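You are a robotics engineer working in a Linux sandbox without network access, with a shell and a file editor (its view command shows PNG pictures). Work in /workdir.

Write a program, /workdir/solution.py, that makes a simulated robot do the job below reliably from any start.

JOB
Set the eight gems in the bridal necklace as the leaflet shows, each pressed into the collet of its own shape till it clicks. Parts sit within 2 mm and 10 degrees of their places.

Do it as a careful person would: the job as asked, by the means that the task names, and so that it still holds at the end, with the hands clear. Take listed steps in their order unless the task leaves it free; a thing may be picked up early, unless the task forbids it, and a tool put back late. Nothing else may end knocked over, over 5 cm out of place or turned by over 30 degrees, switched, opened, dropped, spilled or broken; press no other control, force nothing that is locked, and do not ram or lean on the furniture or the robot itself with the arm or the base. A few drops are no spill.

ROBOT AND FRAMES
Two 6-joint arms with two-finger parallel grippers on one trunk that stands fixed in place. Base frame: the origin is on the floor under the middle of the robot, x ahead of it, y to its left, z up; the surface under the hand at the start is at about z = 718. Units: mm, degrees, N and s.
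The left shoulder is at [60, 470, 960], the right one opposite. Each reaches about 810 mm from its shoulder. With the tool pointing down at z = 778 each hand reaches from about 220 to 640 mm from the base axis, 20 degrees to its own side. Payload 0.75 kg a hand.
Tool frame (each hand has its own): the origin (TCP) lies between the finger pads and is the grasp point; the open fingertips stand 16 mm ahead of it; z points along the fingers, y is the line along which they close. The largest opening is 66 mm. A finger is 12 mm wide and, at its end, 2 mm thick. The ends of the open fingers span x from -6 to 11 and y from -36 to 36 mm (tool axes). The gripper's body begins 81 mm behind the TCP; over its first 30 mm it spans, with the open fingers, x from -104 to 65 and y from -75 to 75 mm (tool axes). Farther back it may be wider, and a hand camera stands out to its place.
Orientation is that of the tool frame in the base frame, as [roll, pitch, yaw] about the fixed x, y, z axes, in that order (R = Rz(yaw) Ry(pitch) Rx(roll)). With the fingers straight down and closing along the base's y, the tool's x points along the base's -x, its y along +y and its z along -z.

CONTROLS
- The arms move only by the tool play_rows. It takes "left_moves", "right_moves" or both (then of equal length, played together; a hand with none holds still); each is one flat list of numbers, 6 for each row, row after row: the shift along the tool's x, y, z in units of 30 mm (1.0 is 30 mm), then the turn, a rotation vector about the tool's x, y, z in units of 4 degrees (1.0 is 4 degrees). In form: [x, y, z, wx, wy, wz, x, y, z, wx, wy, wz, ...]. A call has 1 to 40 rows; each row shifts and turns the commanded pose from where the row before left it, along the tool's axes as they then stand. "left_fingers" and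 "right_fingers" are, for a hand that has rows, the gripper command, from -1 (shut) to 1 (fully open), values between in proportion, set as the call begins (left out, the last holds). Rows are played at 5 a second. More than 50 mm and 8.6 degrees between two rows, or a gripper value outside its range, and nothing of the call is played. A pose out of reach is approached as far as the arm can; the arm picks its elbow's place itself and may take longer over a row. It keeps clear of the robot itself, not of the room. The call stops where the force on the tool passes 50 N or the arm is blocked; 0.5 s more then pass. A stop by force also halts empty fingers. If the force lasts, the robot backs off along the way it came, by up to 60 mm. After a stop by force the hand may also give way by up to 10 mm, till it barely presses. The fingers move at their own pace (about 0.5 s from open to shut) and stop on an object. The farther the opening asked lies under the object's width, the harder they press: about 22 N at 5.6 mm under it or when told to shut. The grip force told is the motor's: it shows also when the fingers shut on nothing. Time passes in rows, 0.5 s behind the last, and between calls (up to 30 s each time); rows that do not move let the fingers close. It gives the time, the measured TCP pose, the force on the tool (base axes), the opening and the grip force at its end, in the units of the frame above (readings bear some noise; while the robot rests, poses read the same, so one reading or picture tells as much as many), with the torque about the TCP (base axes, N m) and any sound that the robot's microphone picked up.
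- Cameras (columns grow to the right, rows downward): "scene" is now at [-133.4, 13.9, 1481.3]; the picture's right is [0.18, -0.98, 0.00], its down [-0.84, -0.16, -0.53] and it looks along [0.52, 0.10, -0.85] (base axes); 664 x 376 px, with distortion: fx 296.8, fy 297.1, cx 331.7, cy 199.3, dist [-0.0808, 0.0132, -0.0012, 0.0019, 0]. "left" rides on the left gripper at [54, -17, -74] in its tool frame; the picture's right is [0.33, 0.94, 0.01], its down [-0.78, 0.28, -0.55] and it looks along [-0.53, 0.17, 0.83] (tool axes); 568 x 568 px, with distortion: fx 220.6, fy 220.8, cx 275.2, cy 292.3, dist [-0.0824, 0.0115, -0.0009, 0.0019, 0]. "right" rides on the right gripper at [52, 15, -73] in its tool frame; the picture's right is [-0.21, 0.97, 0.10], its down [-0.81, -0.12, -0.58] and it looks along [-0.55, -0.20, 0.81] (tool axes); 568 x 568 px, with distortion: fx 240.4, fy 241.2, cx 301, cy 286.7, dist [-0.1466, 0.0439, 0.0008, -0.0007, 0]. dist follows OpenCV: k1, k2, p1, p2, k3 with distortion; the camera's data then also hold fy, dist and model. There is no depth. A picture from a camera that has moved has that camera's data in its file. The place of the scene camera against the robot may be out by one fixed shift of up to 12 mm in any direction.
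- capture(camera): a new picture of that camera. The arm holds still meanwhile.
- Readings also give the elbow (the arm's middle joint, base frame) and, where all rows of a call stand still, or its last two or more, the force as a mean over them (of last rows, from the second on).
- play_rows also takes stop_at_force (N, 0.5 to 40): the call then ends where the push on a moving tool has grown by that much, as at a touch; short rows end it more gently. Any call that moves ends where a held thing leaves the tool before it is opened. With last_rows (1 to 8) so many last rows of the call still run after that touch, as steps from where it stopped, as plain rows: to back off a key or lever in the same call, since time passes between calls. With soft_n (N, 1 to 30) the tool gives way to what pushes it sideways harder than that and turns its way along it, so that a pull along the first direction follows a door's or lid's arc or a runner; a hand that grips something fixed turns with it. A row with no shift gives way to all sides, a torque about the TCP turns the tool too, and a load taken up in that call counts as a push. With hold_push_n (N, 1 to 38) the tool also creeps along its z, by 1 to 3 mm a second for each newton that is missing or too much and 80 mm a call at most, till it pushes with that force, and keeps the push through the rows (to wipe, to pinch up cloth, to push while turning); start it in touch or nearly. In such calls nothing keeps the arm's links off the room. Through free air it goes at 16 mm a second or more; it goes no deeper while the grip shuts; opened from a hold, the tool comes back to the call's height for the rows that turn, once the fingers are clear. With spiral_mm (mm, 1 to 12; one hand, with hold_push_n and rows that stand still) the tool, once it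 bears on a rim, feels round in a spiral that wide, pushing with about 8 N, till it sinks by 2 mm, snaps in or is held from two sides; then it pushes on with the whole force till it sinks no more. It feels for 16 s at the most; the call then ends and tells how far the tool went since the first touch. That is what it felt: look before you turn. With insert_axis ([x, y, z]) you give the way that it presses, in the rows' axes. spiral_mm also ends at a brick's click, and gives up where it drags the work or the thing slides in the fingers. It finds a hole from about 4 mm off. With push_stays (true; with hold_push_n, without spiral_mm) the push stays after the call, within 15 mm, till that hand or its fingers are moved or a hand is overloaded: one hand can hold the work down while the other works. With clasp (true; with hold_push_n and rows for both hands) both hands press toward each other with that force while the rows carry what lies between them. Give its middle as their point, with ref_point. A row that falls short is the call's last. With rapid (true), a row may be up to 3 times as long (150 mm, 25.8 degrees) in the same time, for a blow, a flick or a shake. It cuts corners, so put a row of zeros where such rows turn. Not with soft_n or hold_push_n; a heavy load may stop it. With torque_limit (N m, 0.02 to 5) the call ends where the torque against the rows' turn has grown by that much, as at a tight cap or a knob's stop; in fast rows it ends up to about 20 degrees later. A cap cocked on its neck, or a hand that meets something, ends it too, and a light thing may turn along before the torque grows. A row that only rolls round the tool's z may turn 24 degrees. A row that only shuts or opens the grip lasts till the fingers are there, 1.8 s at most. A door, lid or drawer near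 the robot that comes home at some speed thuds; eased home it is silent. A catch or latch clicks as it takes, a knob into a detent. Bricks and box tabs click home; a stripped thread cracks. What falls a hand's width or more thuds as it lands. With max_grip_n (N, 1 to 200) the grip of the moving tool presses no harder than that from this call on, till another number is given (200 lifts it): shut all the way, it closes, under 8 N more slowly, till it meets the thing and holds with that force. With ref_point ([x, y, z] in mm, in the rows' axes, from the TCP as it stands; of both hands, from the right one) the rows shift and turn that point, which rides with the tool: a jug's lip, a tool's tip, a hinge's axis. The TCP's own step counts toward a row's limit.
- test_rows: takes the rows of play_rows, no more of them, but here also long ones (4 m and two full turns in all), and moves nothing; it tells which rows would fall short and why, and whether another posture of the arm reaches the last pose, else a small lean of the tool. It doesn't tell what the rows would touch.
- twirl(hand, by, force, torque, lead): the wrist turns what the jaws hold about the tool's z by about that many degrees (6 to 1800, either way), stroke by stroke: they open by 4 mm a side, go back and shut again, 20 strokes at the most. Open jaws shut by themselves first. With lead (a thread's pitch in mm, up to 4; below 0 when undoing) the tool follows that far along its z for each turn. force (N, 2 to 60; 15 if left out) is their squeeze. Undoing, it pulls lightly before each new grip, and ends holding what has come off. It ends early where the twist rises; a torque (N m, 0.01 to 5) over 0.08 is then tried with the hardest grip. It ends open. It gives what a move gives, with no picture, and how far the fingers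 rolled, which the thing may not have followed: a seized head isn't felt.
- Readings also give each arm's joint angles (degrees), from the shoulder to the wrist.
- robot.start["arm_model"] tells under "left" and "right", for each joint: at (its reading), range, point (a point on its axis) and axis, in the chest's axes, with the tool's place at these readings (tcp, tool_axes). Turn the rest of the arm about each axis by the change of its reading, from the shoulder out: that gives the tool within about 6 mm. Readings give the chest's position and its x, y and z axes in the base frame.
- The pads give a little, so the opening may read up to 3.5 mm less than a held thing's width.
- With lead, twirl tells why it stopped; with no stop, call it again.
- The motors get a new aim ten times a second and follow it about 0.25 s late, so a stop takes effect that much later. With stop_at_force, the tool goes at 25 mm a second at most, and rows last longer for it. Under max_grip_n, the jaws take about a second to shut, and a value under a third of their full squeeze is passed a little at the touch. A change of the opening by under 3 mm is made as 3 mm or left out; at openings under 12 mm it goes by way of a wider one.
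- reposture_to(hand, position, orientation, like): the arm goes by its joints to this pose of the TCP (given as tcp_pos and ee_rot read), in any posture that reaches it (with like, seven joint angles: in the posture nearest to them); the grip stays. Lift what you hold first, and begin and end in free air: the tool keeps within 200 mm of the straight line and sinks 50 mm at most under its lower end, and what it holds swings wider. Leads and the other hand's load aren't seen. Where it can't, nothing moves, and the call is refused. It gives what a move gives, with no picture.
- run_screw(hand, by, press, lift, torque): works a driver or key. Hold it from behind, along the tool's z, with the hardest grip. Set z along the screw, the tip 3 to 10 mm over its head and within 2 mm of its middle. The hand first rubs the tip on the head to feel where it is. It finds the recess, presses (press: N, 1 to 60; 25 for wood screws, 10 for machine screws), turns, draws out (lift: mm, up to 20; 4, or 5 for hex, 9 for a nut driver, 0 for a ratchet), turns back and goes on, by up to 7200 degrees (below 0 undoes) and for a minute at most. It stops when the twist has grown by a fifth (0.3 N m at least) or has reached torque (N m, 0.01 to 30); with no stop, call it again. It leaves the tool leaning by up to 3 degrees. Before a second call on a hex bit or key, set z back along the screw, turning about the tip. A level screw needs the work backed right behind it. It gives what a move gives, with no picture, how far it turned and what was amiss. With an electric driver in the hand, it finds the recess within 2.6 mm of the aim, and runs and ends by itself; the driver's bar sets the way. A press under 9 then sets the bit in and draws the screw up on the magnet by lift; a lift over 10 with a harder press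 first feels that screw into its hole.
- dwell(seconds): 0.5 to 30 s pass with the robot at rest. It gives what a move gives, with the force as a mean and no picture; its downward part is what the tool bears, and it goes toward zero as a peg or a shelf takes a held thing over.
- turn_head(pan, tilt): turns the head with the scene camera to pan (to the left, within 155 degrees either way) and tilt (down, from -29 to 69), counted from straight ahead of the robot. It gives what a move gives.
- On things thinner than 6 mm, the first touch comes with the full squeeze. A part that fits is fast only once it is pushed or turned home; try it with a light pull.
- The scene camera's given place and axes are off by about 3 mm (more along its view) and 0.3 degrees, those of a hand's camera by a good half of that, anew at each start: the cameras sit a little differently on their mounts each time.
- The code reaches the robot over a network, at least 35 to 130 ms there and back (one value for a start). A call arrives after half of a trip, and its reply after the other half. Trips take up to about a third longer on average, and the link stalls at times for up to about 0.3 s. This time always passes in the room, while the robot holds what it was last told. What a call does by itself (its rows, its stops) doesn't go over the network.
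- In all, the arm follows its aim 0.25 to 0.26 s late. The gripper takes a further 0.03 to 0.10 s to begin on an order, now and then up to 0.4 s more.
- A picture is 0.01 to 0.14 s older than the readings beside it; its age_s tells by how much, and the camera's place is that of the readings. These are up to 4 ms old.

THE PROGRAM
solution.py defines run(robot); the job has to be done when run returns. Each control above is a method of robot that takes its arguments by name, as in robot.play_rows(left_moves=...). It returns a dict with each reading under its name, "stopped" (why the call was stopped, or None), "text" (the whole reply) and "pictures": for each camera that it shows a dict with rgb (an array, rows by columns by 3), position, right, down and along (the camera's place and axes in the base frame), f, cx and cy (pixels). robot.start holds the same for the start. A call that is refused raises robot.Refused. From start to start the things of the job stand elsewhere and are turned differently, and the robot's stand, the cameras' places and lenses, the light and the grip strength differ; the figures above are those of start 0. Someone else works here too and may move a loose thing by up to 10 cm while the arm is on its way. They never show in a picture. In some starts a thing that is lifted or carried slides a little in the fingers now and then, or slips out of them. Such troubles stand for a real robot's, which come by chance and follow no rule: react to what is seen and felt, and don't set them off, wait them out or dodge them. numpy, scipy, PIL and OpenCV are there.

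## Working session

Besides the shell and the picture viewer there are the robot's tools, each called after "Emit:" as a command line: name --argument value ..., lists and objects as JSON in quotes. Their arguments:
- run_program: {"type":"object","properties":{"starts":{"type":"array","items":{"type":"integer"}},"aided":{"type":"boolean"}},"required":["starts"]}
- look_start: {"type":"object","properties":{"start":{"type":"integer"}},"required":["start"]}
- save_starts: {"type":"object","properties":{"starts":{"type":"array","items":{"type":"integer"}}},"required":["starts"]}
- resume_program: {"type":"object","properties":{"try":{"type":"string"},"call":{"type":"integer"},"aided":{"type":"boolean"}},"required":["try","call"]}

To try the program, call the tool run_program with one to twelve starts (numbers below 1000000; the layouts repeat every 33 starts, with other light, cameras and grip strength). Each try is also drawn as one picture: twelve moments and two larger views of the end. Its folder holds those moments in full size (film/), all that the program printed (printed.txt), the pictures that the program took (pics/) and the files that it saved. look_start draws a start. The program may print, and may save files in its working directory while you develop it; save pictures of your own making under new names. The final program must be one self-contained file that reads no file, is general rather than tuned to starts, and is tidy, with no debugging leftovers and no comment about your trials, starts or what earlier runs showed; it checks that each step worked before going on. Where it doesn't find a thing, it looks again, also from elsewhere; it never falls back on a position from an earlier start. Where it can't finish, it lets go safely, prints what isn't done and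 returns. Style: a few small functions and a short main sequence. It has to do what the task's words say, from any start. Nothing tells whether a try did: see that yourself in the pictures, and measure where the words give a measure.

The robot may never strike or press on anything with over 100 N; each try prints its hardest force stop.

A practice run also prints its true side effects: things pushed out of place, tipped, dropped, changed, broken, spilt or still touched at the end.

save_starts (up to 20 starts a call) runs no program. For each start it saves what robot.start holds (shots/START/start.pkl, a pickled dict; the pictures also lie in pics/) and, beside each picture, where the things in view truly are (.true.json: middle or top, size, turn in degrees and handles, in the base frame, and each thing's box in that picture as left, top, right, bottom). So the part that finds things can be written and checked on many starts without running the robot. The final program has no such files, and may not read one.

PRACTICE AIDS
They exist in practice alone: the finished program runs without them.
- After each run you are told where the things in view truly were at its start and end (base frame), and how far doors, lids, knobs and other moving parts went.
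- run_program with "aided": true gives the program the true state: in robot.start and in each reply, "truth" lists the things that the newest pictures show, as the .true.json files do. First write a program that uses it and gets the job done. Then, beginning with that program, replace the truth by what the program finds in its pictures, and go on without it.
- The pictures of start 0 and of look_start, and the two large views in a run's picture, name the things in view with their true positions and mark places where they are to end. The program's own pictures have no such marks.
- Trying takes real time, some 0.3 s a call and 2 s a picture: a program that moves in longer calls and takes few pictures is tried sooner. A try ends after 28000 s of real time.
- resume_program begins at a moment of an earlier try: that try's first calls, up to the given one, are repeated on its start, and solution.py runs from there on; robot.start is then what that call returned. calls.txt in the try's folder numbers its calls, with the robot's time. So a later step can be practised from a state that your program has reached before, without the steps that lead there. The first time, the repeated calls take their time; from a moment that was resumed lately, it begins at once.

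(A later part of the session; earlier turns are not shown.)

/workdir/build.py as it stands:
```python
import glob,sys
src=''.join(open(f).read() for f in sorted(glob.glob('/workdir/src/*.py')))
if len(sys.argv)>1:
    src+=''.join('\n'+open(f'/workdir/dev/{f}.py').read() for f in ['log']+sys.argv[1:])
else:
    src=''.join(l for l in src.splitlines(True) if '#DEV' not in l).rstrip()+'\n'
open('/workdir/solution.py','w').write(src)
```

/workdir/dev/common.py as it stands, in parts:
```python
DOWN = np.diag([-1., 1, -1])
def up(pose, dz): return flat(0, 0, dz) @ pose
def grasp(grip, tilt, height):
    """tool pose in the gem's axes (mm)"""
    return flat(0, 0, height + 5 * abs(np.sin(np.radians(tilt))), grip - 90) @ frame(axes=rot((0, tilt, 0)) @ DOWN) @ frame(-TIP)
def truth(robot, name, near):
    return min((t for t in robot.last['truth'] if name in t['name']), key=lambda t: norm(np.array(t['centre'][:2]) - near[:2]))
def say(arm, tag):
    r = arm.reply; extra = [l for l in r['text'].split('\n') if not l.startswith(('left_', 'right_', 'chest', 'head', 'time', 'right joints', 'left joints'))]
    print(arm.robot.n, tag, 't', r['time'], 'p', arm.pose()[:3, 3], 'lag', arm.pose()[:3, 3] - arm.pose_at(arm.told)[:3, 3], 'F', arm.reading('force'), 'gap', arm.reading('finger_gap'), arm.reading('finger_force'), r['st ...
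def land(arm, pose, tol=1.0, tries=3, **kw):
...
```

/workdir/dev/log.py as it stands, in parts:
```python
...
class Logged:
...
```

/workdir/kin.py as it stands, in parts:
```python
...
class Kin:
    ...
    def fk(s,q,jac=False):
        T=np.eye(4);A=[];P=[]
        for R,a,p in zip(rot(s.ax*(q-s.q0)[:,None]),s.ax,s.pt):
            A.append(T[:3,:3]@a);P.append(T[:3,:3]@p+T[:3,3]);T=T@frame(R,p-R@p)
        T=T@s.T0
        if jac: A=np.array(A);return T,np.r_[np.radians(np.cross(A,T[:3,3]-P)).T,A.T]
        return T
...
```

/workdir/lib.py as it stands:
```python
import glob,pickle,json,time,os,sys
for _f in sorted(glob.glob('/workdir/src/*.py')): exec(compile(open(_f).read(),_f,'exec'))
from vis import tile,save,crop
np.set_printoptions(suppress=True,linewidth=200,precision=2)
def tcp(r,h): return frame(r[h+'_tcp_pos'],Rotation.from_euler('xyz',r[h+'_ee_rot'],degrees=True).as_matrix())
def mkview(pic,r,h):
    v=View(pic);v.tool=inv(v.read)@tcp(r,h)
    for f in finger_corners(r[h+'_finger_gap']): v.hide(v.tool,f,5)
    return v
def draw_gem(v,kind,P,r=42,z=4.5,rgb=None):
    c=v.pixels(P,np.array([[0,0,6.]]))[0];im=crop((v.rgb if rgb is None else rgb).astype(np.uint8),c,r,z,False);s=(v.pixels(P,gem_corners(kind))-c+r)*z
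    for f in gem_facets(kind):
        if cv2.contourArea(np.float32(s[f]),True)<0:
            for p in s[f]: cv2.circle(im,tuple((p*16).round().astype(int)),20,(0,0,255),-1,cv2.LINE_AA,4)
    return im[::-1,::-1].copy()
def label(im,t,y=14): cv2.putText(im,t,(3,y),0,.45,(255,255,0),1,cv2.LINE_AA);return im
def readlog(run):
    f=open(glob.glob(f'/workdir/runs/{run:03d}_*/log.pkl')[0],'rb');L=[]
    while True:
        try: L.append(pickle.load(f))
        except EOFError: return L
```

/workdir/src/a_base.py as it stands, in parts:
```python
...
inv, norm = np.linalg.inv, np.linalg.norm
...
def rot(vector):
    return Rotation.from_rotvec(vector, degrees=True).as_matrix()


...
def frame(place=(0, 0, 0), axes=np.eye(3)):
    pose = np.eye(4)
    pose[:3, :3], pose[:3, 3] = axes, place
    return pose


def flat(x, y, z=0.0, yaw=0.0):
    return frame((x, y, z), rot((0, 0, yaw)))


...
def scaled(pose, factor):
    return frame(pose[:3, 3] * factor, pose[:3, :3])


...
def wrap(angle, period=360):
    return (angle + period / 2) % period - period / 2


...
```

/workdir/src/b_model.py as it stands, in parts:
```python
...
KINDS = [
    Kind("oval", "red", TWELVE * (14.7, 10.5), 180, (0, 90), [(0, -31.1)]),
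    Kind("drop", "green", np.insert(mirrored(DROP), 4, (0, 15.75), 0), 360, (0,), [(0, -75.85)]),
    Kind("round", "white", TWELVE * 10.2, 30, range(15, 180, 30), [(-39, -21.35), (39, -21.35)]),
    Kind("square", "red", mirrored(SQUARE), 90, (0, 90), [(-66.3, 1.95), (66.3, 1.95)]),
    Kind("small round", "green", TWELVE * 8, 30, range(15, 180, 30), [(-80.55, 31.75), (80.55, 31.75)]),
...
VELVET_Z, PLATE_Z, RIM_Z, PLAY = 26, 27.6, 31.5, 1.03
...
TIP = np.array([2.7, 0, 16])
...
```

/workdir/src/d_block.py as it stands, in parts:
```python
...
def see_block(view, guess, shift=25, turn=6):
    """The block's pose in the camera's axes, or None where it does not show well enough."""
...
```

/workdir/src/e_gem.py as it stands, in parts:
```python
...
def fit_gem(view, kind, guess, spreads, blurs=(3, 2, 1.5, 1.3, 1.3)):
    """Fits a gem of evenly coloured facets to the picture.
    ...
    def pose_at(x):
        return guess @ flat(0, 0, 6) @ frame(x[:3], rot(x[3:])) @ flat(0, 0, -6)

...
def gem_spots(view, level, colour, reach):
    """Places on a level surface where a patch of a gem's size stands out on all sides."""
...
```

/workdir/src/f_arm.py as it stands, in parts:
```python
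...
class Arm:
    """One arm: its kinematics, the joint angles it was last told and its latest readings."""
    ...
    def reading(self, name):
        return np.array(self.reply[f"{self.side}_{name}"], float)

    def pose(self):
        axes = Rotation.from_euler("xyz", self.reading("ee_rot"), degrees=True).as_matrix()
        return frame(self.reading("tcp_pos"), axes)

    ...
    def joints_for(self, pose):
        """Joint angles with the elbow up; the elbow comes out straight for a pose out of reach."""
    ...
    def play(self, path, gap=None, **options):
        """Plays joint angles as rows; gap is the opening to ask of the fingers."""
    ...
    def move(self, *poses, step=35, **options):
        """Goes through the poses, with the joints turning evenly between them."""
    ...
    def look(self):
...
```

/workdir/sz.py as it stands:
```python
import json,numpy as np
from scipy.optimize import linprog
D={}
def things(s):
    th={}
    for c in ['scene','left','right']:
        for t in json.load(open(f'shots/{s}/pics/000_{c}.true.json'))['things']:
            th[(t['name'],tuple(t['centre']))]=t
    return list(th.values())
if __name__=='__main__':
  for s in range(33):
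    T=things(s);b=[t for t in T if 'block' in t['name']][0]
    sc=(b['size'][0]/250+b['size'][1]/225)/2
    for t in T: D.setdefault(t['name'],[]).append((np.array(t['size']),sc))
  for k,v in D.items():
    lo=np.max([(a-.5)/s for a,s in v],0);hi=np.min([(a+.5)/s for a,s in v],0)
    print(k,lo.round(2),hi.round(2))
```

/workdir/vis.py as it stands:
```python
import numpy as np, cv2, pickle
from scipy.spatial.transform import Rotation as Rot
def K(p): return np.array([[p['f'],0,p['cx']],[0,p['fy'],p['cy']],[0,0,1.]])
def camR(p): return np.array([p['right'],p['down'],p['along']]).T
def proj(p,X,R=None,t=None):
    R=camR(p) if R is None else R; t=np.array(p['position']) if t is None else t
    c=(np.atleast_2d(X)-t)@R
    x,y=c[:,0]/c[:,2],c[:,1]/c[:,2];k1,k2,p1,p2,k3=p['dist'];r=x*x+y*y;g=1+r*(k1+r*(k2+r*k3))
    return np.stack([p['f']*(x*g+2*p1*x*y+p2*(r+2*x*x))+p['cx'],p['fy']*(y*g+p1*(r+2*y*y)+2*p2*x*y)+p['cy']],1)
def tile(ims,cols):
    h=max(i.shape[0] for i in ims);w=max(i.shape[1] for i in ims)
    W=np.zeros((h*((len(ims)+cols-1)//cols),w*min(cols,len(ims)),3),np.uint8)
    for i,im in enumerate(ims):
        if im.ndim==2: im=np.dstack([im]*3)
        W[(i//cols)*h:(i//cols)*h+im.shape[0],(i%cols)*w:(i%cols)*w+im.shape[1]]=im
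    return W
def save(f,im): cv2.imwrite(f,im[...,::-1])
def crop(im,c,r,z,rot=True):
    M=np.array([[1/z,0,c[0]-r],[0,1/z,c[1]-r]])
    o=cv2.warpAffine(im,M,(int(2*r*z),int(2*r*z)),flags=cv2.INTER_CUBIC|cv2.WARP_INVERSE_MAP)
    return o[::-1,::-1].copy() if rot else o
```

View /workdir/pics/m1.png

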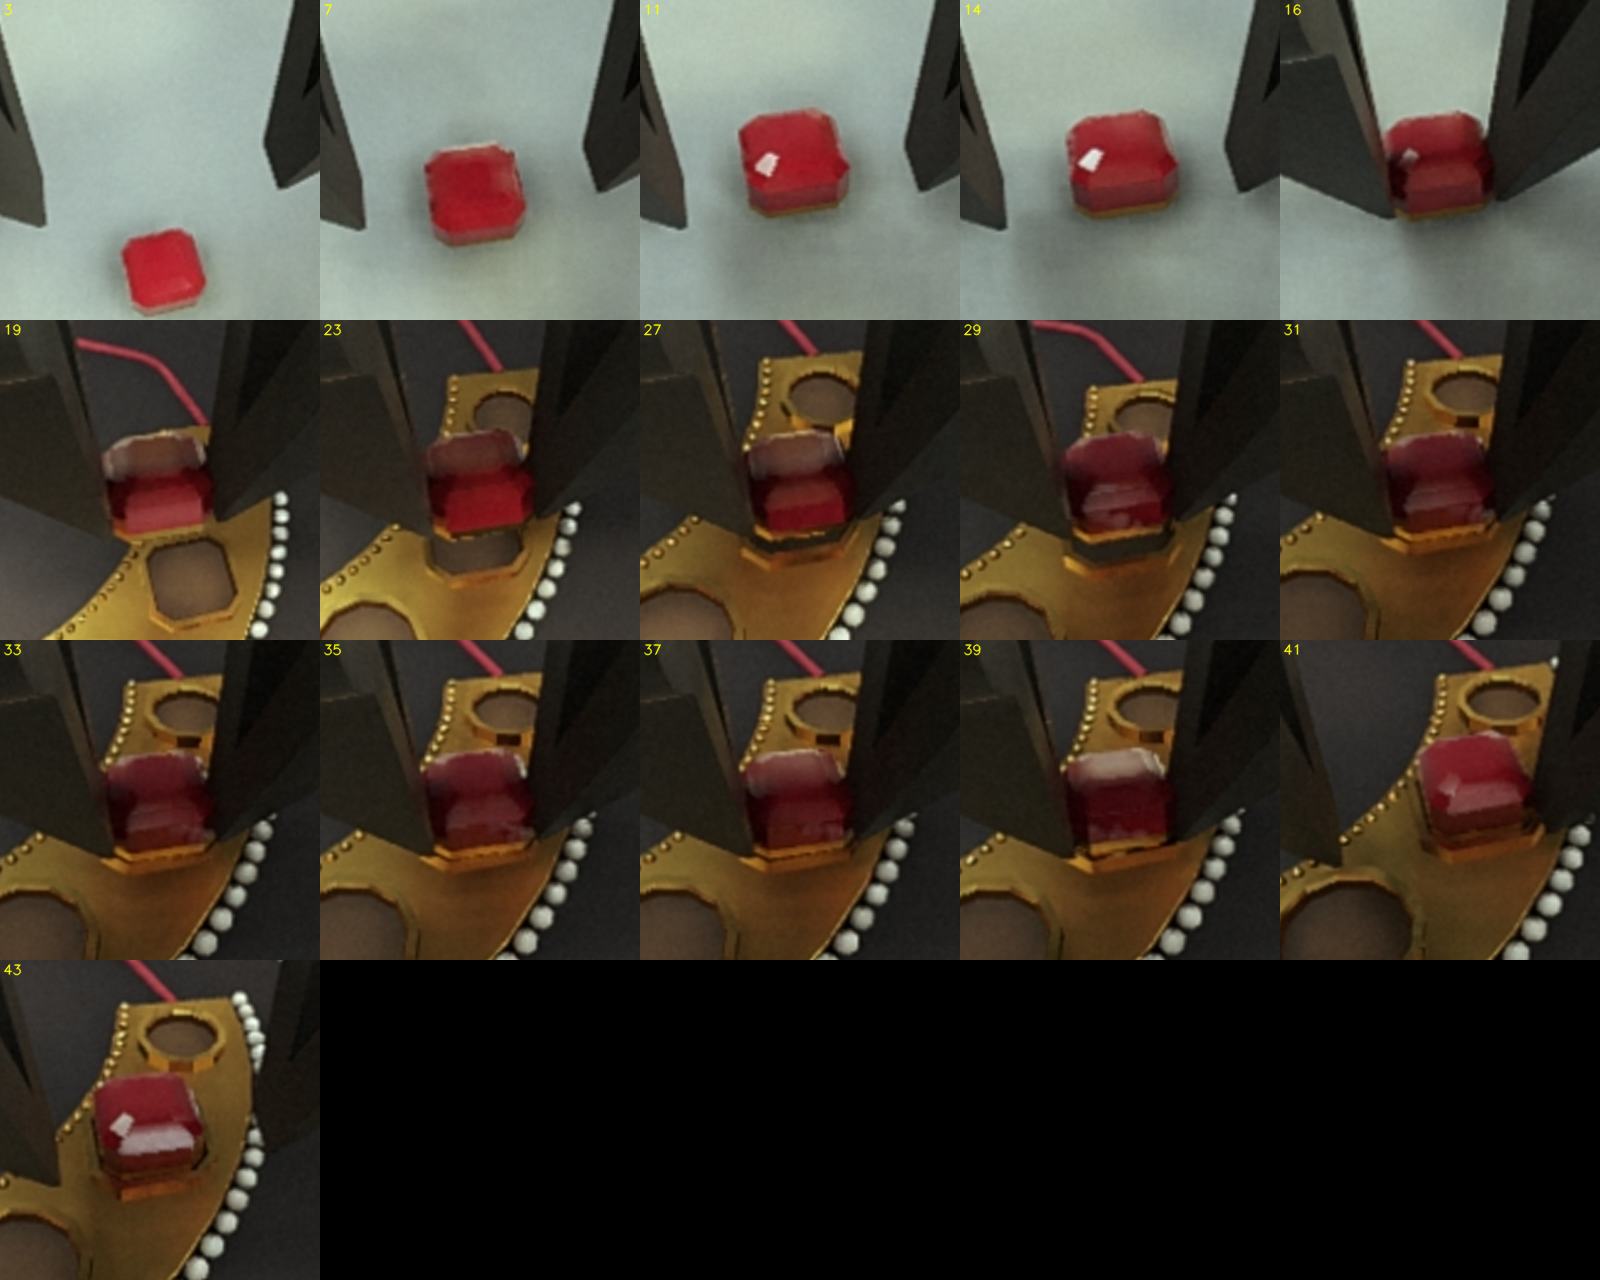

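```bash
cd /workdir && export OMP_NUM_THREADS=1 && cat > t10.py <<'E'
from lib import *
import kin
for run in (7,8):
    L,st=pickle.load(open(f'runs/00{run}_start0/log.pkl','rb'));k=kin.Kin(st,'right');D=[];Tq=[]
    for l in L:
        if l['h']!='right': continue
        T,J=k.fk(l['qm'],True);r=l['r'];F=np.array(r.get('right_mean force',r['right_force']));M=np.array(r['right_wrist_torque'])
        Tq.append(np.degrees(J[:3].T)@F/1000+J[3:].T@M);D.append(l['qm']-l['qc'])
    D=np.array(D);Tq=np.array(Tq)
    for j in range(6):
        p=np.polyfit(Tq[:,j],D[:,j],1);print(run,j,'deg/Nm',p.round(3),'Nm/rad',round(57.3/p[0],1),'tau range',Tq[:,j].min().round(2),Tq[:,j].max().round(2),'resid',np.std(np.polyval(p,Tq[:,j])-D[:,j]).round(3))
for s in list(range(36))+[66,67,68]:
    st=pickle.load(open(f'shots/{s}/start.pkl','rb'));print(s,[int(st['pictures'][h]['f']) for h in('left','right')],end='; ')
E
python3 t10.py
```

```text
7 0 deg/Nm [ 0.14 -0.03] Nm/rad 396.7 tau range -0.99 0.87 resid 0.131
7 1 deg/Nm [0.04 0.5 ] Nm/rad 1463.7 tau range -1.88 2.54 resid 0.691
7 2 deg/Nm [ 0.11 -0.29] Nm/rad 503.9 tau range -4.39 4.11 resid 0.304
7 3 deg/Nm [0.85 0.04] Nm/rad 67.1 tau range -0.34 0.35 resid 0.266
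7 4 deg/Nm [-0.03  0.29] Nm/rad -2244.8 tau range -3.28 2.77 resid 0.308
7 5 deg/Nm [ 1.39 -0.01] Nm/rad 41.1 tau range -0.1 0.12 resid 0.295
8 0 deg/Nm [-0.06 -0.22] Nm/rad -940.7 tau range -0.77 0.57 resid 0.102
8 1 deg/Nm [ 0.   -0.29] Nm/rad 21786.5 tau range -1.06 1.85 resid 0.161
8 2 deg/Nm [ 0.13 -0.37] Nm/rad 442.9 tau range 0.48 4.41 resid 0.37
8 3 deg/Nm [ 0.3  -0.26] Nm/rad 189.3 tau range -0.21 0.3 resid 0.096
8 4 deg/Nm [-0.14  0.58] Nm/rad -396.7 tau range 0.94 2.84 resid 0.3
8 5 deg/Nm [ 0.55 -0.16] Nm/rad 103.4 tau range -0.1 0.09 resid 0.159
0 [220, 240]; 1 [216, 214]; 2 [205, 207]; 3 [240, 229]; 4 [231, 216]; 5 [227, 305]; 6 [242, 215]; 7 [246, 227]; 8 [233, 210]; 9 [216, 243]; 10 [204, 218]; 11 [213, 206]; 12 [211, 235]; 13 [234, 225]; 14 [212, 241]; 15 [193, 234]; 16 [230, 213]; 17 [242, 238]; 18 [206, 241]; 19 [276, 231]; 20 [230, 219]; 21 [217, 226]; 22 [232, 209]; 23 [216, 230]; 24 [214, 218]; 25 [223, 243]; 26 [201, 233]; 27 [234, 230]; 28 [242, 200]; 29 [228, 275]; 30 [222, 220]; 31 [248, 314]; 32 [234, 221]; 33 [224, 226]; 34 [228, 199]; 35 [223, 238]; 66 [232, 221]; 67 [239, 229]; 68 [213, 222]; 
```

```bash
cd /workdir && export OMP_NUM_THREADS=1 && cat > t10.py <<'E'
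from lib import *
import kin
L,st=pickle.load(open(f'runs/007_start0/log.pkl','rb'));k=kin.Kin(st,'right');D=[];Tq=[]
for i,l in enumerate(L):
    if l['h']!='right': continue
    T,J=k.fk(l['qm'],True);r=l['r'];F=np.array(r.get('right_mean force',r['right_force']));M=np.array(r['right_wrist_torque'])
    if i%3==0: print(l['tag'][:8].ljust(8),l['qm']-l['qc'],T[:3,3]-l['T'][:3,3],F,M,np.degrees(J[:3].T)@F/1000+J[3:].T@M)
E
python3 t10.py | head -50
```

```text
         [-0.11  0.19 -0.47  0.22  0.75  0.15] [ 0.1 -0.8  0.2] [ -8.2 -10.5   2.6] [-0.11  0.19 -0.06] [-0.05  0.85  3.6   0.2   2.75  0.06]
ramp     [-0.2  -0.2   0.09 -0.25 -0.05 -0.15] [ 2.32 -1.42  1.57] [-4.3 -7.5  2.4] [-0.06 -0.1   0.02] [-0.64  0.01  1.97 -0.26  1.62 -0.04]
ramp     [-0.12 -0.45  0.48 -0.3  -0.25 -0.3 ] [ 1.4  -1.59  2.15] [-6.1 -7.2  3.1] [-0.12 -0.02  0.05] [ 0.41 -0.13  2.13  0.05  1.85 -0.07]
ramp     [-0.07 -0.23  0.16 -0.41  0.02 -0.24] [ 1.42 -1.31  1.5 ] [ -7.8 -12.9   1.6] [ 0.09 -0.19  0.04] [-0.61  1.45  4.11 -0.22  2.77 -0.04]
ramp     [ 0.15  0.62 -0.75  0.01  0.43  0.4 ] [-0.7   1.51 -2.45] [ 3.4  5.5 -0.6] [-0.03  0.18 -0.01] [ 0.27 -0.62 -1.73  0.17 -1.14  0.02]
ramp     [ 0.24  1.41 -0.82  0.09  0.33  0.35] [-2.48  0.98 -9.83] [ 9.5 12.4 -2.8] [-0.12  0.24 -0.03] [-0.11 -0.86 -3.91  0.   -2.78  0.03]
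ramp     [ 0.16  1.71 -0.73 -0.06  0.48  0.24] [ -2.54  -1.22 -13.34] [ 9.8 14.9 -4.8] [-0.1   0.16 -0.07] [ 0.76 -0.16 -4.1   0.22 -3.22  0.07]
ramp     [ 0.16  1.69 -0.99  0.07  0.73  0.05] [ -2.35  -0.37 -11.88] [10.9 14.4 -4.5] [-0.13  0.19 -0.09] [ 0.24 -0.23 -4.18  0.06 -3.21  0.08]
ramp     [ 0.24  1.57 -0.69  0.09  0.42  0.35] [ -3.12   0.1  -12.15] [ 9.9 14.4 -4.9] [-0.08  0.2  -0.06] [ 0.87  0.14 -3.89  0.25 -3.1   0.06]
ramp     [-0.01  1.03 -0.08 -0.23  0.23 -0.11] [-1.28 -2.97 -9.89] [ 0.4  0.  -3.1] [ 0.08 -0.08  0.03] [-0.14  1.61  0.76 -0.03 -0.06 -0.02]
ramp     [-0.2   0.28 -0.02  0.09  0.29 -0.33] [ 0.34 -2.4  -2.83] [-5.  -8.  -0.6] [ 0.13 -0.19  0.06] [-0.59  1.61  2.94 -0.17  1.66 -0.05]
ramp     [-0.12 -0.27  0.13 -0.32  0.16 -0.05] [ 1.4 -1.7  2. ] [ -7.2 -11.2   1.2] [ 0.14 -0.19  0.07] [-0.64  1.19  3.6  -0.18  2.36 -0.06]
ramp     [-0.1  -0.24  0.15 -0.12  0.08 -0.31] [ 0.9  -1.16  1.6 ] [ -7.9 -10.8   1.1] [ 0.03 -0.16  0.06] [-0.06  1.43  3.78 -0.06  2.49 -0.07]
ramp     [-0.08 -0.17  0.18 -0.45  0.15  0.03] [ 1.22 -2.08  0.77] [ -7.  -12.7   2.4] [ 0.12 -0.2   0.06] [-0.99  0.83  3.64 -0.34  2.59 -0.06]
step     [-0.21  1.47 -0.53  0.38  0.34 -0.11] [ -0.62  -2.56 -12.03] [11.3 14.4 -3.9] [-0.11  0.22 -0.1 ] [-0.12 -0.59 -4.39 -0.02 -3.28  0.1 ]
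step     [ 0.03  0.24 -0.94 -0.25  0.51 -0.02] [2.05 1.99 2.44] [2.3 4.4 1.7] [-0.1  -0.07  0.01] [ 0.48 -1.72 -2.03 -0.02 -0.98 -0.03]
step     [-0.05  1.48 -0.75  0.25  0.56 -0.25] [ -1.3   -1.55 -11.03] [ 6.   7.2 -3.9] [-0.03  0.13 -0.04] [-0.29  0.74 -1.71 -0.03 -1.65  0.04]
step     [-0.05  0.25  0.36  0.08  0.3  -0.1 ] [-1.98 -3.17 -4.63] [-4.1 -6.4  0.3] [-0.07  0.13 -0.04] [-0.51  1.18  2.43  0.02  1.63  0.04]
step     [ 0.03  0.85 -0.73 -0.33  0.31  0.11] [ 0.9   0.03 -4.66] [ 6.1  7.9 -2.6] [ 0.02 -0.16  0.05] [ 0.   -0.31 -2.53 -0.19 -2.02 -0.06]
step     [-0.12  0.87 -0.06  0.01  0.5   0.36] [-1.28 -3.83 -8.62] [-1.1 -1.9 -1.4] [-0.14  0.13 -0.03] [-0.19  1.35  1.31  0.02  0.66  0.02]
step     [ 0.02 -0.03 -0.46  0.3   0.04  0.02] [0.59 2.66 2.63] [2.4 3.3 2.5] [-0.1   0.22 -0.08] [-0.   -1.88 -1.85  0.09 -0.66  0.08]
step     [-0.03  1.59  0.23 -0.43  0.16 -0.06] [ -2.49  -6.08 -17.04] [ 3.3  5.6 -6. ] [-0.23  0.07  0.01] [ 0.45  2.51 -0.06  0.06 -0.88 -0.03]
step     [-0.01  0.12 -0.46 -0.09 -0.36  0.43] [2.33 2.59 1.39] [2.9 2.8 1.6] [ 0.23 -0.01 -0.02] [-0.28 -1.75 -1.94 -0.02 -1.02  0.05]
step     [-0.21  1.55 -0.05 -0.12  0.77 -0.04] [ -2.05  -6.94 -15.56] [ 2.8  1.  -4.9] [-0.21  0.03  0.02] [-0.87  2.54  0.86 -0.34 -0.16 -0.05]
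rand     [-0.31  1.12 -0.66  0.47  0.24 -0.6 ] [ 1.28 -0.23 -4.58] [ 8.9  3.9 -4.2] [-0.15  0.16  0.09] [-0.19  0.2  -3.   -0.2  -1.72 -0.09]
rand     [ 0.3   1.23 -1.05  0.22  0.45  0.49] [ 0.56  4.25 -4.01] [ 8.6  7.7 -1.5] [ 0.19 -0.13 -0.04] [-0.   -0.33 -3.63  0.22 -2.52  0.02]
rand     [ 0.21 -0.37  0.29 -0.36 -0.    0.57] [-1.34  0.22  1.83] [-9.9 -7.4  1.5] [ 0.04 -0.21 -0.02] [ 0.57  0.93  3.49 -0.24  2.2  -0.03]
rand     [-0.15 -0.25  0.08  0.39  0.1  -0.36] [-0.61 -0.39  1.2 ] [-7.6 -5.3 -0.4] [ 0.23 -0.13  0.02] [-0.01  0.52  2.97  0.34  1.58  0.02]
rand     [ 0.04  1.08 -0.6   0.07  0.01  0.  ] [ 1.62  1.83 -4.41] [ 7.9  6.3 -2.7] [ 0.11 -0.17  0.01] [ 0.11  0.14 -3.02  0.03 -2.22 -0.01]
rand     [-0.34 -0.21  0.2   0.09  0.19  0.04] [ 0.68 -2.73  0.75] [-6.2 -6.7  1.4] [-0.21  0.08  0.04] [-0.07  0.45  2.94 -0.2   2.02 -0.03]
rand     [ 0.04 -0.02 -0.67  0.24 -0.22  0.33] [3.91 4.44 2.44] [2.1 1.1 4.7] [-0.11  0.15 -0.02] [-0.2  -1.7  -1.74 -0.04 -0.3   0.02]
rand     [-0.22  0.8  -0.55  0.59 -0.05 -0.65] [ 2.31  1.64 -2.31] [ 7.5  4.9 -3.7] [ 0.17 -0.19 -0.04] [ 0.    0.38 -2.58  0.2  -2.    0.02]
rand     [ 0.07  0.55 -0.73  0.51  0.94 -0.37] [-0.43  2.11 -1.22] [ 6.   2.6 -0.9] [-0.1   0.16  0.09] [ 0.01 -0.38 -2.15  0.01 -1.08 -0.07]
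rand     [-0.03 -0.46  0.36  0.84  0.13 -0.08] [-2.45  1.7   1.64] [-7.4 -2.1  0.3] [ 0.13 -0.19 -0.11] [0.09 0.3  2.51 0.02 1.31 0.08]
rand     [ 0.45  1.   -0.91  0.3   0.66  0.7 ] [-0.9   3.68 -2.89] [ 5.9  6.5 -4.6] [-0.03  0.1  -0.13] [ 0.33  0.34 -2.66  0.28 -1.7   0.12]
rand     [-0.16 -0.11 -0.32  0.18  0.8   0.01] [ 0.07 -0.74  2.15] [-7.4 -5.2  1.4] [ 0.04 -0.19  0.04] [ 0.    0.5   2.94 -0.12  1.62 -0.04]
rand     [ 0.16 -0.28  0.2   0.    0.29  0.07] [-1.93 -0.75  1.01] [-5.3 -7.5  0.5] [ 0.2  -0.06  0.  ] [-0.12  0.3   2.8   0.15  1.59  0.03]
rand     [-0.21 -0.43  0.29  0.31  0.79 -0.71] [-1.87 -2.98  1.72] [-5.7 -5.7  1.9] [-0.17  0.09  0.07] [ 0.2   0.52  2.79 -0.14  1.71 -0.06]
```

```bash
cd /workdir && export OMP_NUM_THREADS=1 && python3 -c "
from sz import *
for s in (31,5):
    for t in things(s): print(s,t['name'],t['centre'],t['yaw'],t['size'],t['foot_top_z'],int(np.hypot(t['centre'][0]-60,t['centre'][1]+470)))
"
```

```text
31 oval gem [482.0, 223.0, 730.0] 38.0 [30.0, 22.0, 13.0] [724.0, 737.0] 811
31 drop gem [234.0, -264.0, 730.0] -149.0 [22.0, 32.0, 13.0] [724.0, 737.0] 269
31 round gem [523.0, 126.0, 730.0] -53.0 [21.0, 21.0, 13.0] [724.0, 737.0] 754
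31 round gem [285.0, -339.0, 730.0] -13.0 [21.0, 21.0, 13.0] [724.0, 737.0] 260
31 square gem [625.0, 203.0, 730.0] 174.0 [20.0, 20.0, 13.0] [724.0, 737.0] 878
31 square gem [411.0, 130.0, 730.0] -172.0 [20.0, 20.0, 13.0] [724.0, 737.0] 695
31 small round gem [562.0, -213.0, 730.0] 50.0 [16.0, 16.0, 13.0] [724.0, 737.0] 563
31 small round gem [392.0, -235.0, 730.0] 105.0 [16.0, 16.0, 13.0] [724.0, 737.0] 406
31 scrap tray [624.0, 409.0, 737.0] -158.0 [162.0, 162.0, 27.0] [724.0, 750.0] 1044
31 necklace setting block [433.0, -66.0, 740.0] -100.0 [257.0, 231.0, 32.0] [724.0, 756.0] 549
31 knurled dome nut [592.0, 651.0, 784.0] -57.0 [13.0, 13.0, 11.0] [778.0, 789.0] 1240
5 oval gem [340.0, 236.0, 732.0] 173.0 [28.0, 20.0, 12.0] [726.0, 738.0] 759
5 drop gem [526.0, 90.0, 732.0] -141.0 [20.0, 30.0, 12.0] [726.0, 738.0] 728
5 round gem [470.0, -229.0, 732.0] 82.0 [19.0, 19.0, 12.0] [726.0, 738.0] 475
5 round gem [478.0, 117.0, 732.0] -78.0 [19.0, 19.0, 12.0] [726.0, 738.0] 720
5 square gem [552.0, -70.0, 732.0] -26.0 [18.0, 18.0, 12.0] [726.0, 738.0] 634
5 square gem [383.0, -254.0, 732.0] -107.0 [18.0, 18.0, 12.0] [726.0, 738.0] 388
5 small round gem [322.0, -276.0, 732.0] 95.0 [15.0, 15.0, 12.0] [726.0, 738.0] 326
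5 small round gem [254.0, 30.0, 732.0] 26.0 [15.0, 15.0, 12.0] [726.0, 738.0] 536
5 necklace setting block [394.0, -62.0, 741.0] -87.0 [237.0, 213.0, 30.0] [726.0, 756.0] 527
5 leaflet [727.0, -80.0, 865.0] -90.0 [442.0, 203.0, 279.0] [726.0, 1005.0] 772
```

```bash
cd /workdir && cat >> dev/common.py <<'E'
def jac(arm, q):
    p = arm.pose_at(q)[:3, 3]
    return np.array([(arm.pose_at(q + d)[:3, 3] - p) / .01 for d in .01 * np.eye(6)]).T
def pick0(R, kind, G, s, h=4):
    g = grasp(kind.grips[0], 0, h)
    R.move(up(G @ g, 60), gap=40)
    for dz in (15, 0, 0):
        v = R.look(); lev = scaled(inv(v.read) @ G, 1 / s); pl = min(gem_spots(v, lev, kind.colour, 25)[0], key=norm)
        P, e = fit_gem(v, kind, lev @ flat(*pl), (5, 5, .1, .01, .01, 3), (3, 3, 2, 2, 1.5, 1.3)); G = v.read @ scaled(P, s)
        land(R, up(G @ g, dz))
    v = R.look(); P, e = fit_gem(v, kind, scaled(inv(v.read) @ G, 1 / s), (3, 3, .1, .01, .01, 1))
    R.play([R.told] * 5, gap=0); say(R, 'shut'); v = R.look()
    P, e = fit_gem(v, kind, P, (3, 3, .1, .01, .01, 1))
    R.move(up(G @ g, 80))
    return inv(scaled(P, s)) @ v.tool
def over0(R, B, S, g, s, dzs=(15, 5, 5)):
    R.move(up(B @ S @ g, 50))
    for dz in dzs:
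        v = R.look(); Q = see_block(v, scaled(inv(v.read) @ B, 1 / s)); B = v.read @ scaled(Q, s)
        land(R, up(B @ S @ g, dz), .6)
    return B
E
cat > dev/exp2.py <<'E'
def run(robot):
    robot = Logged(robot); s = .948
    L, R = Arm(robot, 'left'), Arm(robot, 'right')
    jf = R.joints_for
    def jf2(T):
        q = jf(T)
        return q if abs(q[3]) < 90 else wrap(q * [1, 1, 1, 1, -1, 1] + [0, 0, 0, 180, 0, 180])
    R.joints_for = jf2
    L.move(frame((330, 330, 1000), DOWN))
    B0 = flat(394, -62, 726, -87)
    for kind, G in ((KINDS[3], flat(383, -254, 726, -107 + 180)), (KINDS[2], flat(470, -229, 726, 82))):
        g = pick0(R, kind, G, s)
        S = flat(70 * s, -72 * s, VELVET_Z * s, 225 - kind.grips[0])
        B = over0(R, B0, S, g, s, (15, 5))
        R.move(up(R.pose_at(R.told), -7), step=3); say(R, 'down'); R.look()
        R.play([R.told] * 5, gap=66); R.look()
        c = (B @ S)[:3, 3]; az = np.degrees(np.arctan2(c[1] + 470, c[0] - 60))
        R.move(up(R.pose_at(R.told), 40))
        for tilt, ahead, dz in ((0, 50, 22), (0, 20, 22), (15, 25, 22), (30, 30, 22), (40, 30, 22), (48, 35, 22), (0, 0, 50)):
            T = flat(*c, az) @ flat(ahead, 0, dz) @ frame(axes=rot((0, -tilt, 0)) @ DOWN) @ frame(-TIP)
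            R.move(up(T, 20), T); R.look()
        g = pick0(R, kind, B @ S, s)
        S = flat(*np.array(kind.seats[1]) * s, RIM_Z * s, 180)
        B = over0(R, B0, S, g, s); R.look()
        R.move(up(R.pose_at(R.told), -10), step=3); say(R, 'down'); R.look()
        R.play([R.told] * 5, gap=35); R.look()
        R.move(up(R.pose_at(R.told), 50)); R.look(); print(truth(robot, kind.name, R.pose()[:3, 3]))
        R.play([R.told] * 5, gap=0)
        B = over0(R, B0, S, grasp(0, 0, 10.5), s, (5, 5)); say(R, 'hover'); R.look()
        R.move(up(R.pose_at(R.told), -8), step=3); say(R, 'touch'); R.look()
        K = np.array([150, 265, 227, 100, 150, 1e9])
        for f in (8, 12, 16, 20, 24, 28, 32, 36, 25, 15, 5):
            q = R.joints_for(R.pose()); J = np.degrees(jac(R, q)) / 1000
            dq = -np.degrees(J.T @ ((np.array([0, 0, f]) - R.reading('force')) * [.5, .5, 1]) / K)
            R.play([R.told + dq * a for a in (.3, .6, 1, 1, 1)]); say(R, f'press{f}')
            print('    lagq', R.joints_for(R.pose()) - R.told, 'tau', J.T @ R.reading('force'))
            if f in (20, 36): R.look()
        R.move(up(R.pose_at(R.told), 50)); R.play([R.told] * 3, gap=50); R.look(); print(truth(robot, kind.name, R.pose()[:3, 3]))
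        R.move(up(R.pose_at(R.told), 30))
E
python3 build.py common exp2
```

```text
(no output)
```

Emit:
run_program --starts '[5]' --aided true

```text
start 5: the program ran to its end; ended at 253 s after 212 calls; force stops 0; side effects: none; picture: runs/011_start5/film.png
truly, at the start (base frame, mm): oval gem middle [340.0, 236.0, 732.0], turned 173.0 degrees; drop gem middle [526.0, 90.0, 732.0], turned -141.0 degrees; round gem middle [470.0, -229.0, 732.0], turned 82.0 degrees; round gem middle [478.0, 117.0, 732.0], turned -78.0 degrees; square gem middle [552.0, -70.0, 732.0], turned -26.0 degrees; square gem middle [383.0, -254.0, 732.0], turned -107.0 degrees; small round gem middle [322.0, -276.0, 732.0], turned 95.0 degrees; small round gem middle [254.0, 30.0, 732.0], turned 26.0 degrees; necklace setting block middle [394.0, -62.0, 741.0], turned -87.0 degrees; leaflet middle [727.0, -80.0, 865.0], turned -90.0 degrees
truly, at the end (base frame, mm): oval gem middle [340.0, 236.0, 732.0], turned 173.0 degrees; drop gem middle [526.0, 90.0, 732.0], turned -141.0 degrees; round gem middle [376.0, -100.0, 758.0], turned 94.0 degrees; round gem middle [478.0, 117.0, 732.0], turned -78.0 degrees; square gem middle [552.0, -70.0, 732.0], turned -26.0 degrees; square gem middle [398.0, -125.0, 761.0], turned -80.0 degrees; small round gem middle [322.0, -276.0, 732.0], turned 95.0 degrees; small round gem middle [254.0, 30.0, 732.0], turned 26.0 degrees; necklace setting block middle [394.0, -62.0, 741.0], turned -87.0 degrees; scrap tray middle [474.0, 441.0, 739.0], turned -56.0 degrees; leaflet middle [727.0, -80.0, 865.0], turned -90.0 degrees; knurled dome nut middle [300.0, 658.0, 791.0], turned -94.0 degrees; minute hand middle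 [320.0, 657.0, 781.0], turned -94.0 degrees; hour hand middle [312.0, 658.0, 772.0], turned -94.0 degrees; knurled ring nut middle [300.0, 658.0, 763.0], turned -94.0 degrees; stained dial middle [300.0, 658.0, 764.0], turned -94.0 degrees
4.0, 765.0]}
  land 2 [ 0.53 -1.47 -1.7 ]
  land 2 [0.35 2.12 1.27]
192 hover t 231.6 p [377.1 -97.9 789.1] lag [5.5  1.23 6.97] F [0.9 0.2 4.1] gap 0.0 20.3  
194 touch t 232.8 p [377.1 -97.9 782.6] lag [5.48 1.24 8.47] F [2.  1.8 3.6] gap 0.0 20.4  
196 press8 t 234.4 p [376.7 -98.2 779.7] lag [6.13 2.7  9.71] F [-4.9 -5.3  6.9] gap 0.0 20.2  
    lagq [-0.25 -0.61 -1.06 -0.29  0.82 -0.03] tau [ 0.14 -2.09  0.93  0.05  1.43  0.  ]
197 press12 t 235.9 p [376.2 -98.5 779.5] lag [10.77  8.06 17.87] F [-1.3 -2.2 14.1] gap 0.0 20.7  
    lagq [-0.35 -1.25 -1.76 -0.02  0.74 -0.26] tau [-0.21 -6.43 -2.57 -0.06  0.47  0.  ]
198 press16 t 237.5 p [376.2 -98.5 779.4] lag [12.27 10.45 20.76] F [ 3.9  4.8 16.8] gap 0.0 19.8  
    lagq [-0.22 -1.52 -1.93 -0.27  0.54 -0.02] tau [ 0.07 -9.31 -6.46  0.06 -1.26 -0.  ]
199 press20 t 239.1 p [376.2 -98.5 779.4] lag [11.95  9.87 22.23] F [ 1.1  0.2 16.9] gap 0.0 20.5  
    lagq [-0.23 -1.73 -1.84 -0.27  0.78 -0.02] tau [-0.35 -8.4  -4.51 -0.1  -0.2   0.  ]
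201 press24 t 240.7 p [376.4 -98.2 779.1] lag [15.07 14.61 29.52] F [ 4.5  5.7 22.1] gap 0.0 20.0  
    lagq [-0.19 -2.42 -2.27 -0.16  0.71  0.01] tau [  0.13 -12.09  -8.17   0.07  -1.48  -0.  ]
202 press28 t 242.3 p [377.  -98.6 778.5] lag [16.52 14.86 33.01] F [ 2.3  2.8 29.3] gap 0.0 20.5  ['heard: snap']
    lagq [-0.27 -2.85 -2.25 -0.26  0.82 -0.09] tau [  0.03 -14.96  -8.62   0.04  -0.78  -0.  ]
203 press32 t 243.8 p [377.1 -98.7 778.4] lag [16.87 14.97 34.68] F [-3.3 -3.3 33.8] gap 0.0 20.5  
    lagq [-0.32 -3.1  -2.16 -0.18  0.82 -0.08] tau [  0.18 -15.66  -6.66   0.08   0.86   0.  ]
204 press36 t 245.4 p [377.1 -98.7 778.3] lag [19.9  18.04 38.48] F [ 8.5  9.8 35.8] gap 0.0 21.0  
    lagq [-0.35 -3.41 -2.52 -0.19  0.63 -0.08] tau [ -0.05 -19.84 -13.71   0.03  -2.67  -0.  ]
206 press25 t 247.0 p [377.1 -98.5 778.5] lag [ 9.71  6.34 22.38] F [-8.1 -8.1 23.7] gap 0.0 20.2  
    lagq [-0.36 -1.98 -1.36 -0.11  1.29 -0.25] tau [ 0.44 -9.49 -1.64  0.16  2.23  0.  ]
207 press15 t 248.6 p [376.9 -98.6 778.6] lag [ 9.5   4.93 16.62] F [-3.7 -5.2 14.8] gap 0.0 20.5  
    lagq [-0.37 -1.32 -1.29 -0.33  0.85  0.02] tau [-0.27 -6.07 -1.32 -0.08  1.24  0.  ]
208 press5 t 250.1 p [376.8 -98.6 778.7] lag [6.21 1.93 7.76] F [-4.  -3.5  5.3] gap 0.0 20.4  
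    lagq [-0.29 -0.39 -1.04 -0.38  0.74  0.1 ] tau [ 0.38 -1.63  0.64  0.13  1.04  0.  ]
{'name': 'round gem', 'centre': [376.0, -100.0, 758.0], 'size': [19.0, 19.0, 12.0], 'yaw': 94.0, 'tilt': 0, 'foot_top_z': [752.0, 764.0]}
```

```bash
cd /workdir; cat $(ls -d runs/* | tail -1)/printed.txt | cut -c1-260
```

```text
  land 2 [-2.3  -1.25 -1.31]
  land 2 [0.62 2.28 2.15]
  land 1 [0.83 0.23 0.15]
15 shut t 23.8 p [ 384.2 -254.3  746.3] lag [2.95 2.06 4.1 ] F [ 0.4 -0.6  3.6] gap 17.1 25.8  
  land 2 [ 1.15 -0.86 -0.62]
  land 2 [-0.87 -0.8  -1.38]
27 down t 41.2 p [ 329.6 -131.7  770.4] lag [3.54 0.34 6.88] F [ 0.1 -1.6  9.4] gap 17.1 26.4  
  land 2 [-0.63  0.44  0.4 ]
  land 2 [-1.12 -0.74  1.65]
  land 0 [ 0.4   0.12 -0.67]
58 shut t 71.7 p [ 328.2 -134.2  770.3] lag [4.23 0.01 5.49] F [0.8 0.6 4.4] gap 17.1 26.0  
  land 2 [ 0.55 -0.19 -0.9 ]
  land 1 [-0.35 -0.38  0.02]
  land 0 [-0.2   0.06 -0.2 ]
72 down t 89.0 p [ 401.8 -124.   775.2] lag [4.64 1.57 9.25] F [-3.  -3.1 11. ] gap 17.1 25.7  
{'name': 'square gem', 'centre': [402.0, -125.0, 760.0], 'size': [18.0, 18.0, 12.0], 'yaw': -84.0, 'tilt': 14, 'foot_top_z': [752.0, 768.0]}
  land 2 [ 0.49 -2.   -0.84]
  land 2 [0.81 2.02 2.57]
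87 hover t 107.2 p [ 401.3 -122.9  790.6] lag [3.03 1.29 6.94] F [ 1.1 -0.3  3.8] gap 0.0 19.5  
89 touch t 108.4 p [ 401.9 -122.6  782.5] lag [3.62 1.6  6.83] F [1.2 0.9 4.3] gap 0.0 20.2  
91 press8 t 110.0 p [ 402.1 -122.4  781.4] lag [5.12 3.41 9.47] F [-0.2 -0.6 10.4] gap 0.0 20.1  
    lagq [-0.03 -0.69 -0.85 -0.35  0.5   0.18] tau [-0.14 -4.97 -2.38 -0.03  0.09  0.  ]
92 press12 t 111.6 p [ 402.1 -122.4  781.3] lag [ 6.    4.67 11.41] F [ 3.   3.4 14. ] gap 0.0 20.0  
    lagq [ 0.02 -0.9  -0.9  -0.42  0.35  0.26] tau [ 0.12 -7.64 -5.17  0.06 -0.94 -0.  ]
93 press16 t 113.1 p [ 402.1 -122.4  781.3] lag [ 5.63  3.98 12.1 ] F [-0.9  0.7 12.1] gap 0.0 20.4  
    lagq [-0.   -1.02 -0.81 -0.43  0.52  0.26] tau [ 0.55 -5.88 -2.97  0.19 -0.01 -0.  ]
94 press20 t 114.7 p [ 402.2 -122.5  781.3] lag [10.84  7.62 21.13] F [-4.8 -4.9 19.8] gap 0.0 20.0  
    lagq [-0.24 -1.86 -1.32 -0.13  0.51 -0.08] tau [-0.01 -8.43 -2.4   0.01  1.31  0.  ]
96 press24 t 116.3 p [ 402.3 -122.6  781.2] lag [15.78 12.47 28.03] F [-3.4 -2.8 26.3] gap 0.0 20.0  
    lagq [-0.25 -2.42 -1.9  -0.12  0.23 -0.1 ] tau [  0.22 -12.04  -4.94   0.11   0.8    0.  ]
97 press28 t 117.9 p [ 402.3 -122.6  781.1] lag [18.64 14.8  31.23] F [ 9.6  9.  27.8] gap 0.0 20.9  
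    lagq [-0.3  -2.67 -2.21 -0.14  0.05 -0.1 ] tau [ -0.25 -15.91 -11.81  -0.01  -2.71  -0.  ]
98 press32 t 119.4 p [ 402.3 -122.6  781.1] lag [15.9  12.69 31.54] F [-0.3 -0.6 29.4] gap 0.0 19.6  
    lagq [-0.28 -2.9  -1.79 -0.03  0.44 -0.18] tau [ -0.1  -14.22  -7.1    0.02   0.04  -0.  ]
99 press36 t 121.0 p [ 402.4 -122.6  781. ] lag [19.93 16.97 38.85] F [ 0.5 -0.2 36.5] gap 0.0 20.5  
    lagq [-0.27 -3.59 -2.25 -0.01  0.41 -0.19] tau [ -0.24 -17.84  -9.19  -0.01  -0.16  -0.  ]
101 press25 t 122.6 p [ 402.1 -122.5  781.2] lag [12.61 10.54 26.35] F [-5.2 -5.5 24.2] gap 0.0 20.4  
    lagq [-0.16 -2.38 -1.55 -0.09  0.54  0.03] tau [ -0.08 -10.45  -3.23   0.     1.44   0.  ]
102 press15 t 124.2 p [ 402.1 -122.5  781.3] lag [10.11  8.17 18.71] F [-2.1 -2.2 16.5] gap 0.0 20.1  
    lagq [-0.14 -1.48 -1.49 -0.09  0.49 -0.07] tau [-0.02 -7.5  -2.99  0.01  0.56  0.  ]
103 press5 t 125.7 p [ 401.9 -122.4  781.4] lag [4.75 3.06 6.77] F [0.8 1.  7.1] gap 0.0 19.9  
    lagq [-0.08 -0.31 -0.96 -0.19  0.5   0.14] tau [ 0.06 -3.69 -2.24  0.04 -0.27 -0.  ]
{'name': 'square gem', 'centre': [402.0, -125.0, 760.0], 'size': [18.0, 18.0, 12.0], 'yaw': -84.0, 'tilt': 14, 'foot_top_z': [752.0, 768.0]}
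  land 0 [-0.25  0.15  0.59]
  land 2 [-0.25 -0.31  0.83]
  land 0 [-0.7   0.36 -0.38]
118 shut t 143.6 p [ 470.  -227.7  745.1] lag [0.76 0.03 2.47] F [-8.7 -5.6  4.2] gap 17.7 26.0  
  land 2 [0.02 0.22 0.74]
  land 2 [-0.63 -0.44 -1.44]
130 down t 160.6 p [ 329.  -132.3  768.9] lag [3.84 0.32 8.05] F [-2.9 -3.2  7.7] gap 17.7 26.0  
  land 1 [0.54 0.71 0.1 ]
  land 0 [ 0.09 -0.96  0.02]
  land 2 [-2.36 -0.47 -1.73]
160 shut t 189.8 p [ 328.7 -131.9  769.5] lag [ 1.74 -0.53  4.06] F [ 0.1 -1.6  4.3] gap 17.7 26.1  
  land 2 [ 0.43 -0.22 -0.86]
  land 2 [0.71 3.25 2.07]
  land 2 [-0.3  -0.44 -1.88]
177 down t 213.0 p [375.  -99.6 772.5] lag [ 5.38 -0.67  9.6 ] F [-1.6 -2.8  7.8] gap 17.7 25.5  
{'name': 'round gem', 'centre': [376.0, -100.0, 760.0], 'size': [19.0, 19.0, 12.0], 'yaw': 94.0, 'tilt': 0, 'foot_top_z': [754.0, 765.0]}
  land 2 [ 0.53 -1.47 -1.7 ]
  land 2 [0.35 2.12 1.27]
192 hover t 231.6 p [377.1 -97.9 789.1] lag [5.5  1.23 6.97] F [0.9 0.2 4.1] gap 0.0 20.3  
194 touch t 232.8 p [377.1 -97.9 782.6] lag [5.48 1.24 8.47] F [2.  1.8 3.6] gap 0.0 20.4  
196 press8 t 234.4 p [376.7 -98.2 779.7] lag [6.13 2.7  9.71] F [-4.9 -5.3  6.9] gap 0.0 20.2  
    lagq [-0.25 -0.61 -1.06 -0.29  0.82 -0.03] tau [ 0.14 -2.09  0.93  0.05  1.43  0.  ]
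197 press12 t 235.9 p [376.2 -98.5 779.5] lag [10.77  8.06 17.87] F [-1.3 -2.2 14.1] gap 0.0 20.7  
    lagq [-0.35 -1.25 -1.76 -0.02  0.74 -0.26] tau [-0.21 -6.43 -2.57 -0.06  0.47  0.  ]
198 press16 t 237.5 p [376.2 -98.5 779.4] lag [12.27 10.45 20.76] F [ 3.9  4.8 16.8] gap 0.0 19.8  
    lagq [-0.22 -1.52 -1.93 -0.27  0.54 -0.02] tau [ 0.07 -9.31 -6.46  0.06 -1.26 -0.  ]
199 press20 t 239.1 p [376.2 -98.5 779.4] lag [11.95  9.87 22.23] F [ 1.1  0.2 16.9] gap 0.0 20.5  
    lagq [-0.23 -1.73 -1.84 -0.27  0.78 -0.02] tau [-0.35 -8.4  -4.51 -0.1  -0.2   0.  ]
201 press24 t 240.7 p [376.4 -98.2 779.1] lag [15.07 14.61 29.52] F [ 4.5  5.7 22.1] gap 0.0 20.0  
    lagq [-0.19 -2.42 -2.27 -0.16  0.71  0.01] tau [  0.13 -12.09  -8.17   0.07  -1.48  -0.  ]
202 press28 t 242.3 p [377.  -98.6 778.5] lag [16.52 14.86 33.01] F [ 2.3  2.8 29.3] gap 0.0 20.5  ['heard: snap']
    lagq [-0.27 -2.85 -2.25 -0.26  0.82 -0.09] tau [  0.03 -14.96  -8.62   0.04  -0.78  -0.  ]
203 press32 t 243.8 p [377.1 -98.7 778.4] lag [16.87 14.97 34.68] F [-3.3 -3.3 33.8] gap 0.0 20.5  
    lagq [-0.32 -3.1  -2.16 -0.18  0.82 -0.08] tau [  0.18 -15.66  -6.66   0.08   0.86   0.  ]
204 press36 t 245.4 p [377.1 -98.7 778.3] lag [19.9  18.04 38.48] F [ 8.5  9.8 35.8] gap 0.0 21.0  
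    lagq [-0.35 -3.41 -2.52 -0.19  0.63 -0.08] tau [ -0.05 -19.84 -13.71   0.03  -2.67  -0.  ]
206 press25 t 247.0 p [377.1 -98.5 778.5] lag [ 9.71  6.34 22.38] F [-8.1 -8.1 23.7] gap 0.0 20.2  
    lagq [-0.36 -1.98 -1.36 -0.11  1.29 -0.25] tau [ 0.44 -9.49 -1.64  0.16  2.23  0.  ]
207 press15 t 248.6 p [376.9 -98.6 778.6] lag [ 9.5   4.93 16.62] F [-3.7 -5.2 14.8] gap 0.0 20.5  
    lagq [-0.37 -1.32 -1.29 -0.33  0.85  0.02] tau [-0.27 -6.07 -1.32 -0.08  1.24  0.  ]
208 press5 t 250.1 p [376.8 -98.6 778.7] lag [6.21 1.93 7.76] F [-4.  -3.5  5.3] gap 0.0 20.4  
    lagq [-0.29 -0.39 -1.04 -0.38  0.74  0.1 ] tau [ 0.38 -1.63  0.64  0.13  1.04  0.  ]
{'name': 'round gem', 'centre': [376.0, -100.0, 758.0], 'size': [19.0, 19.0, 12.0], 'yaw': 94.0, 'tilt': 0, 'foot_top_z': [752.0, 764.0]}
```

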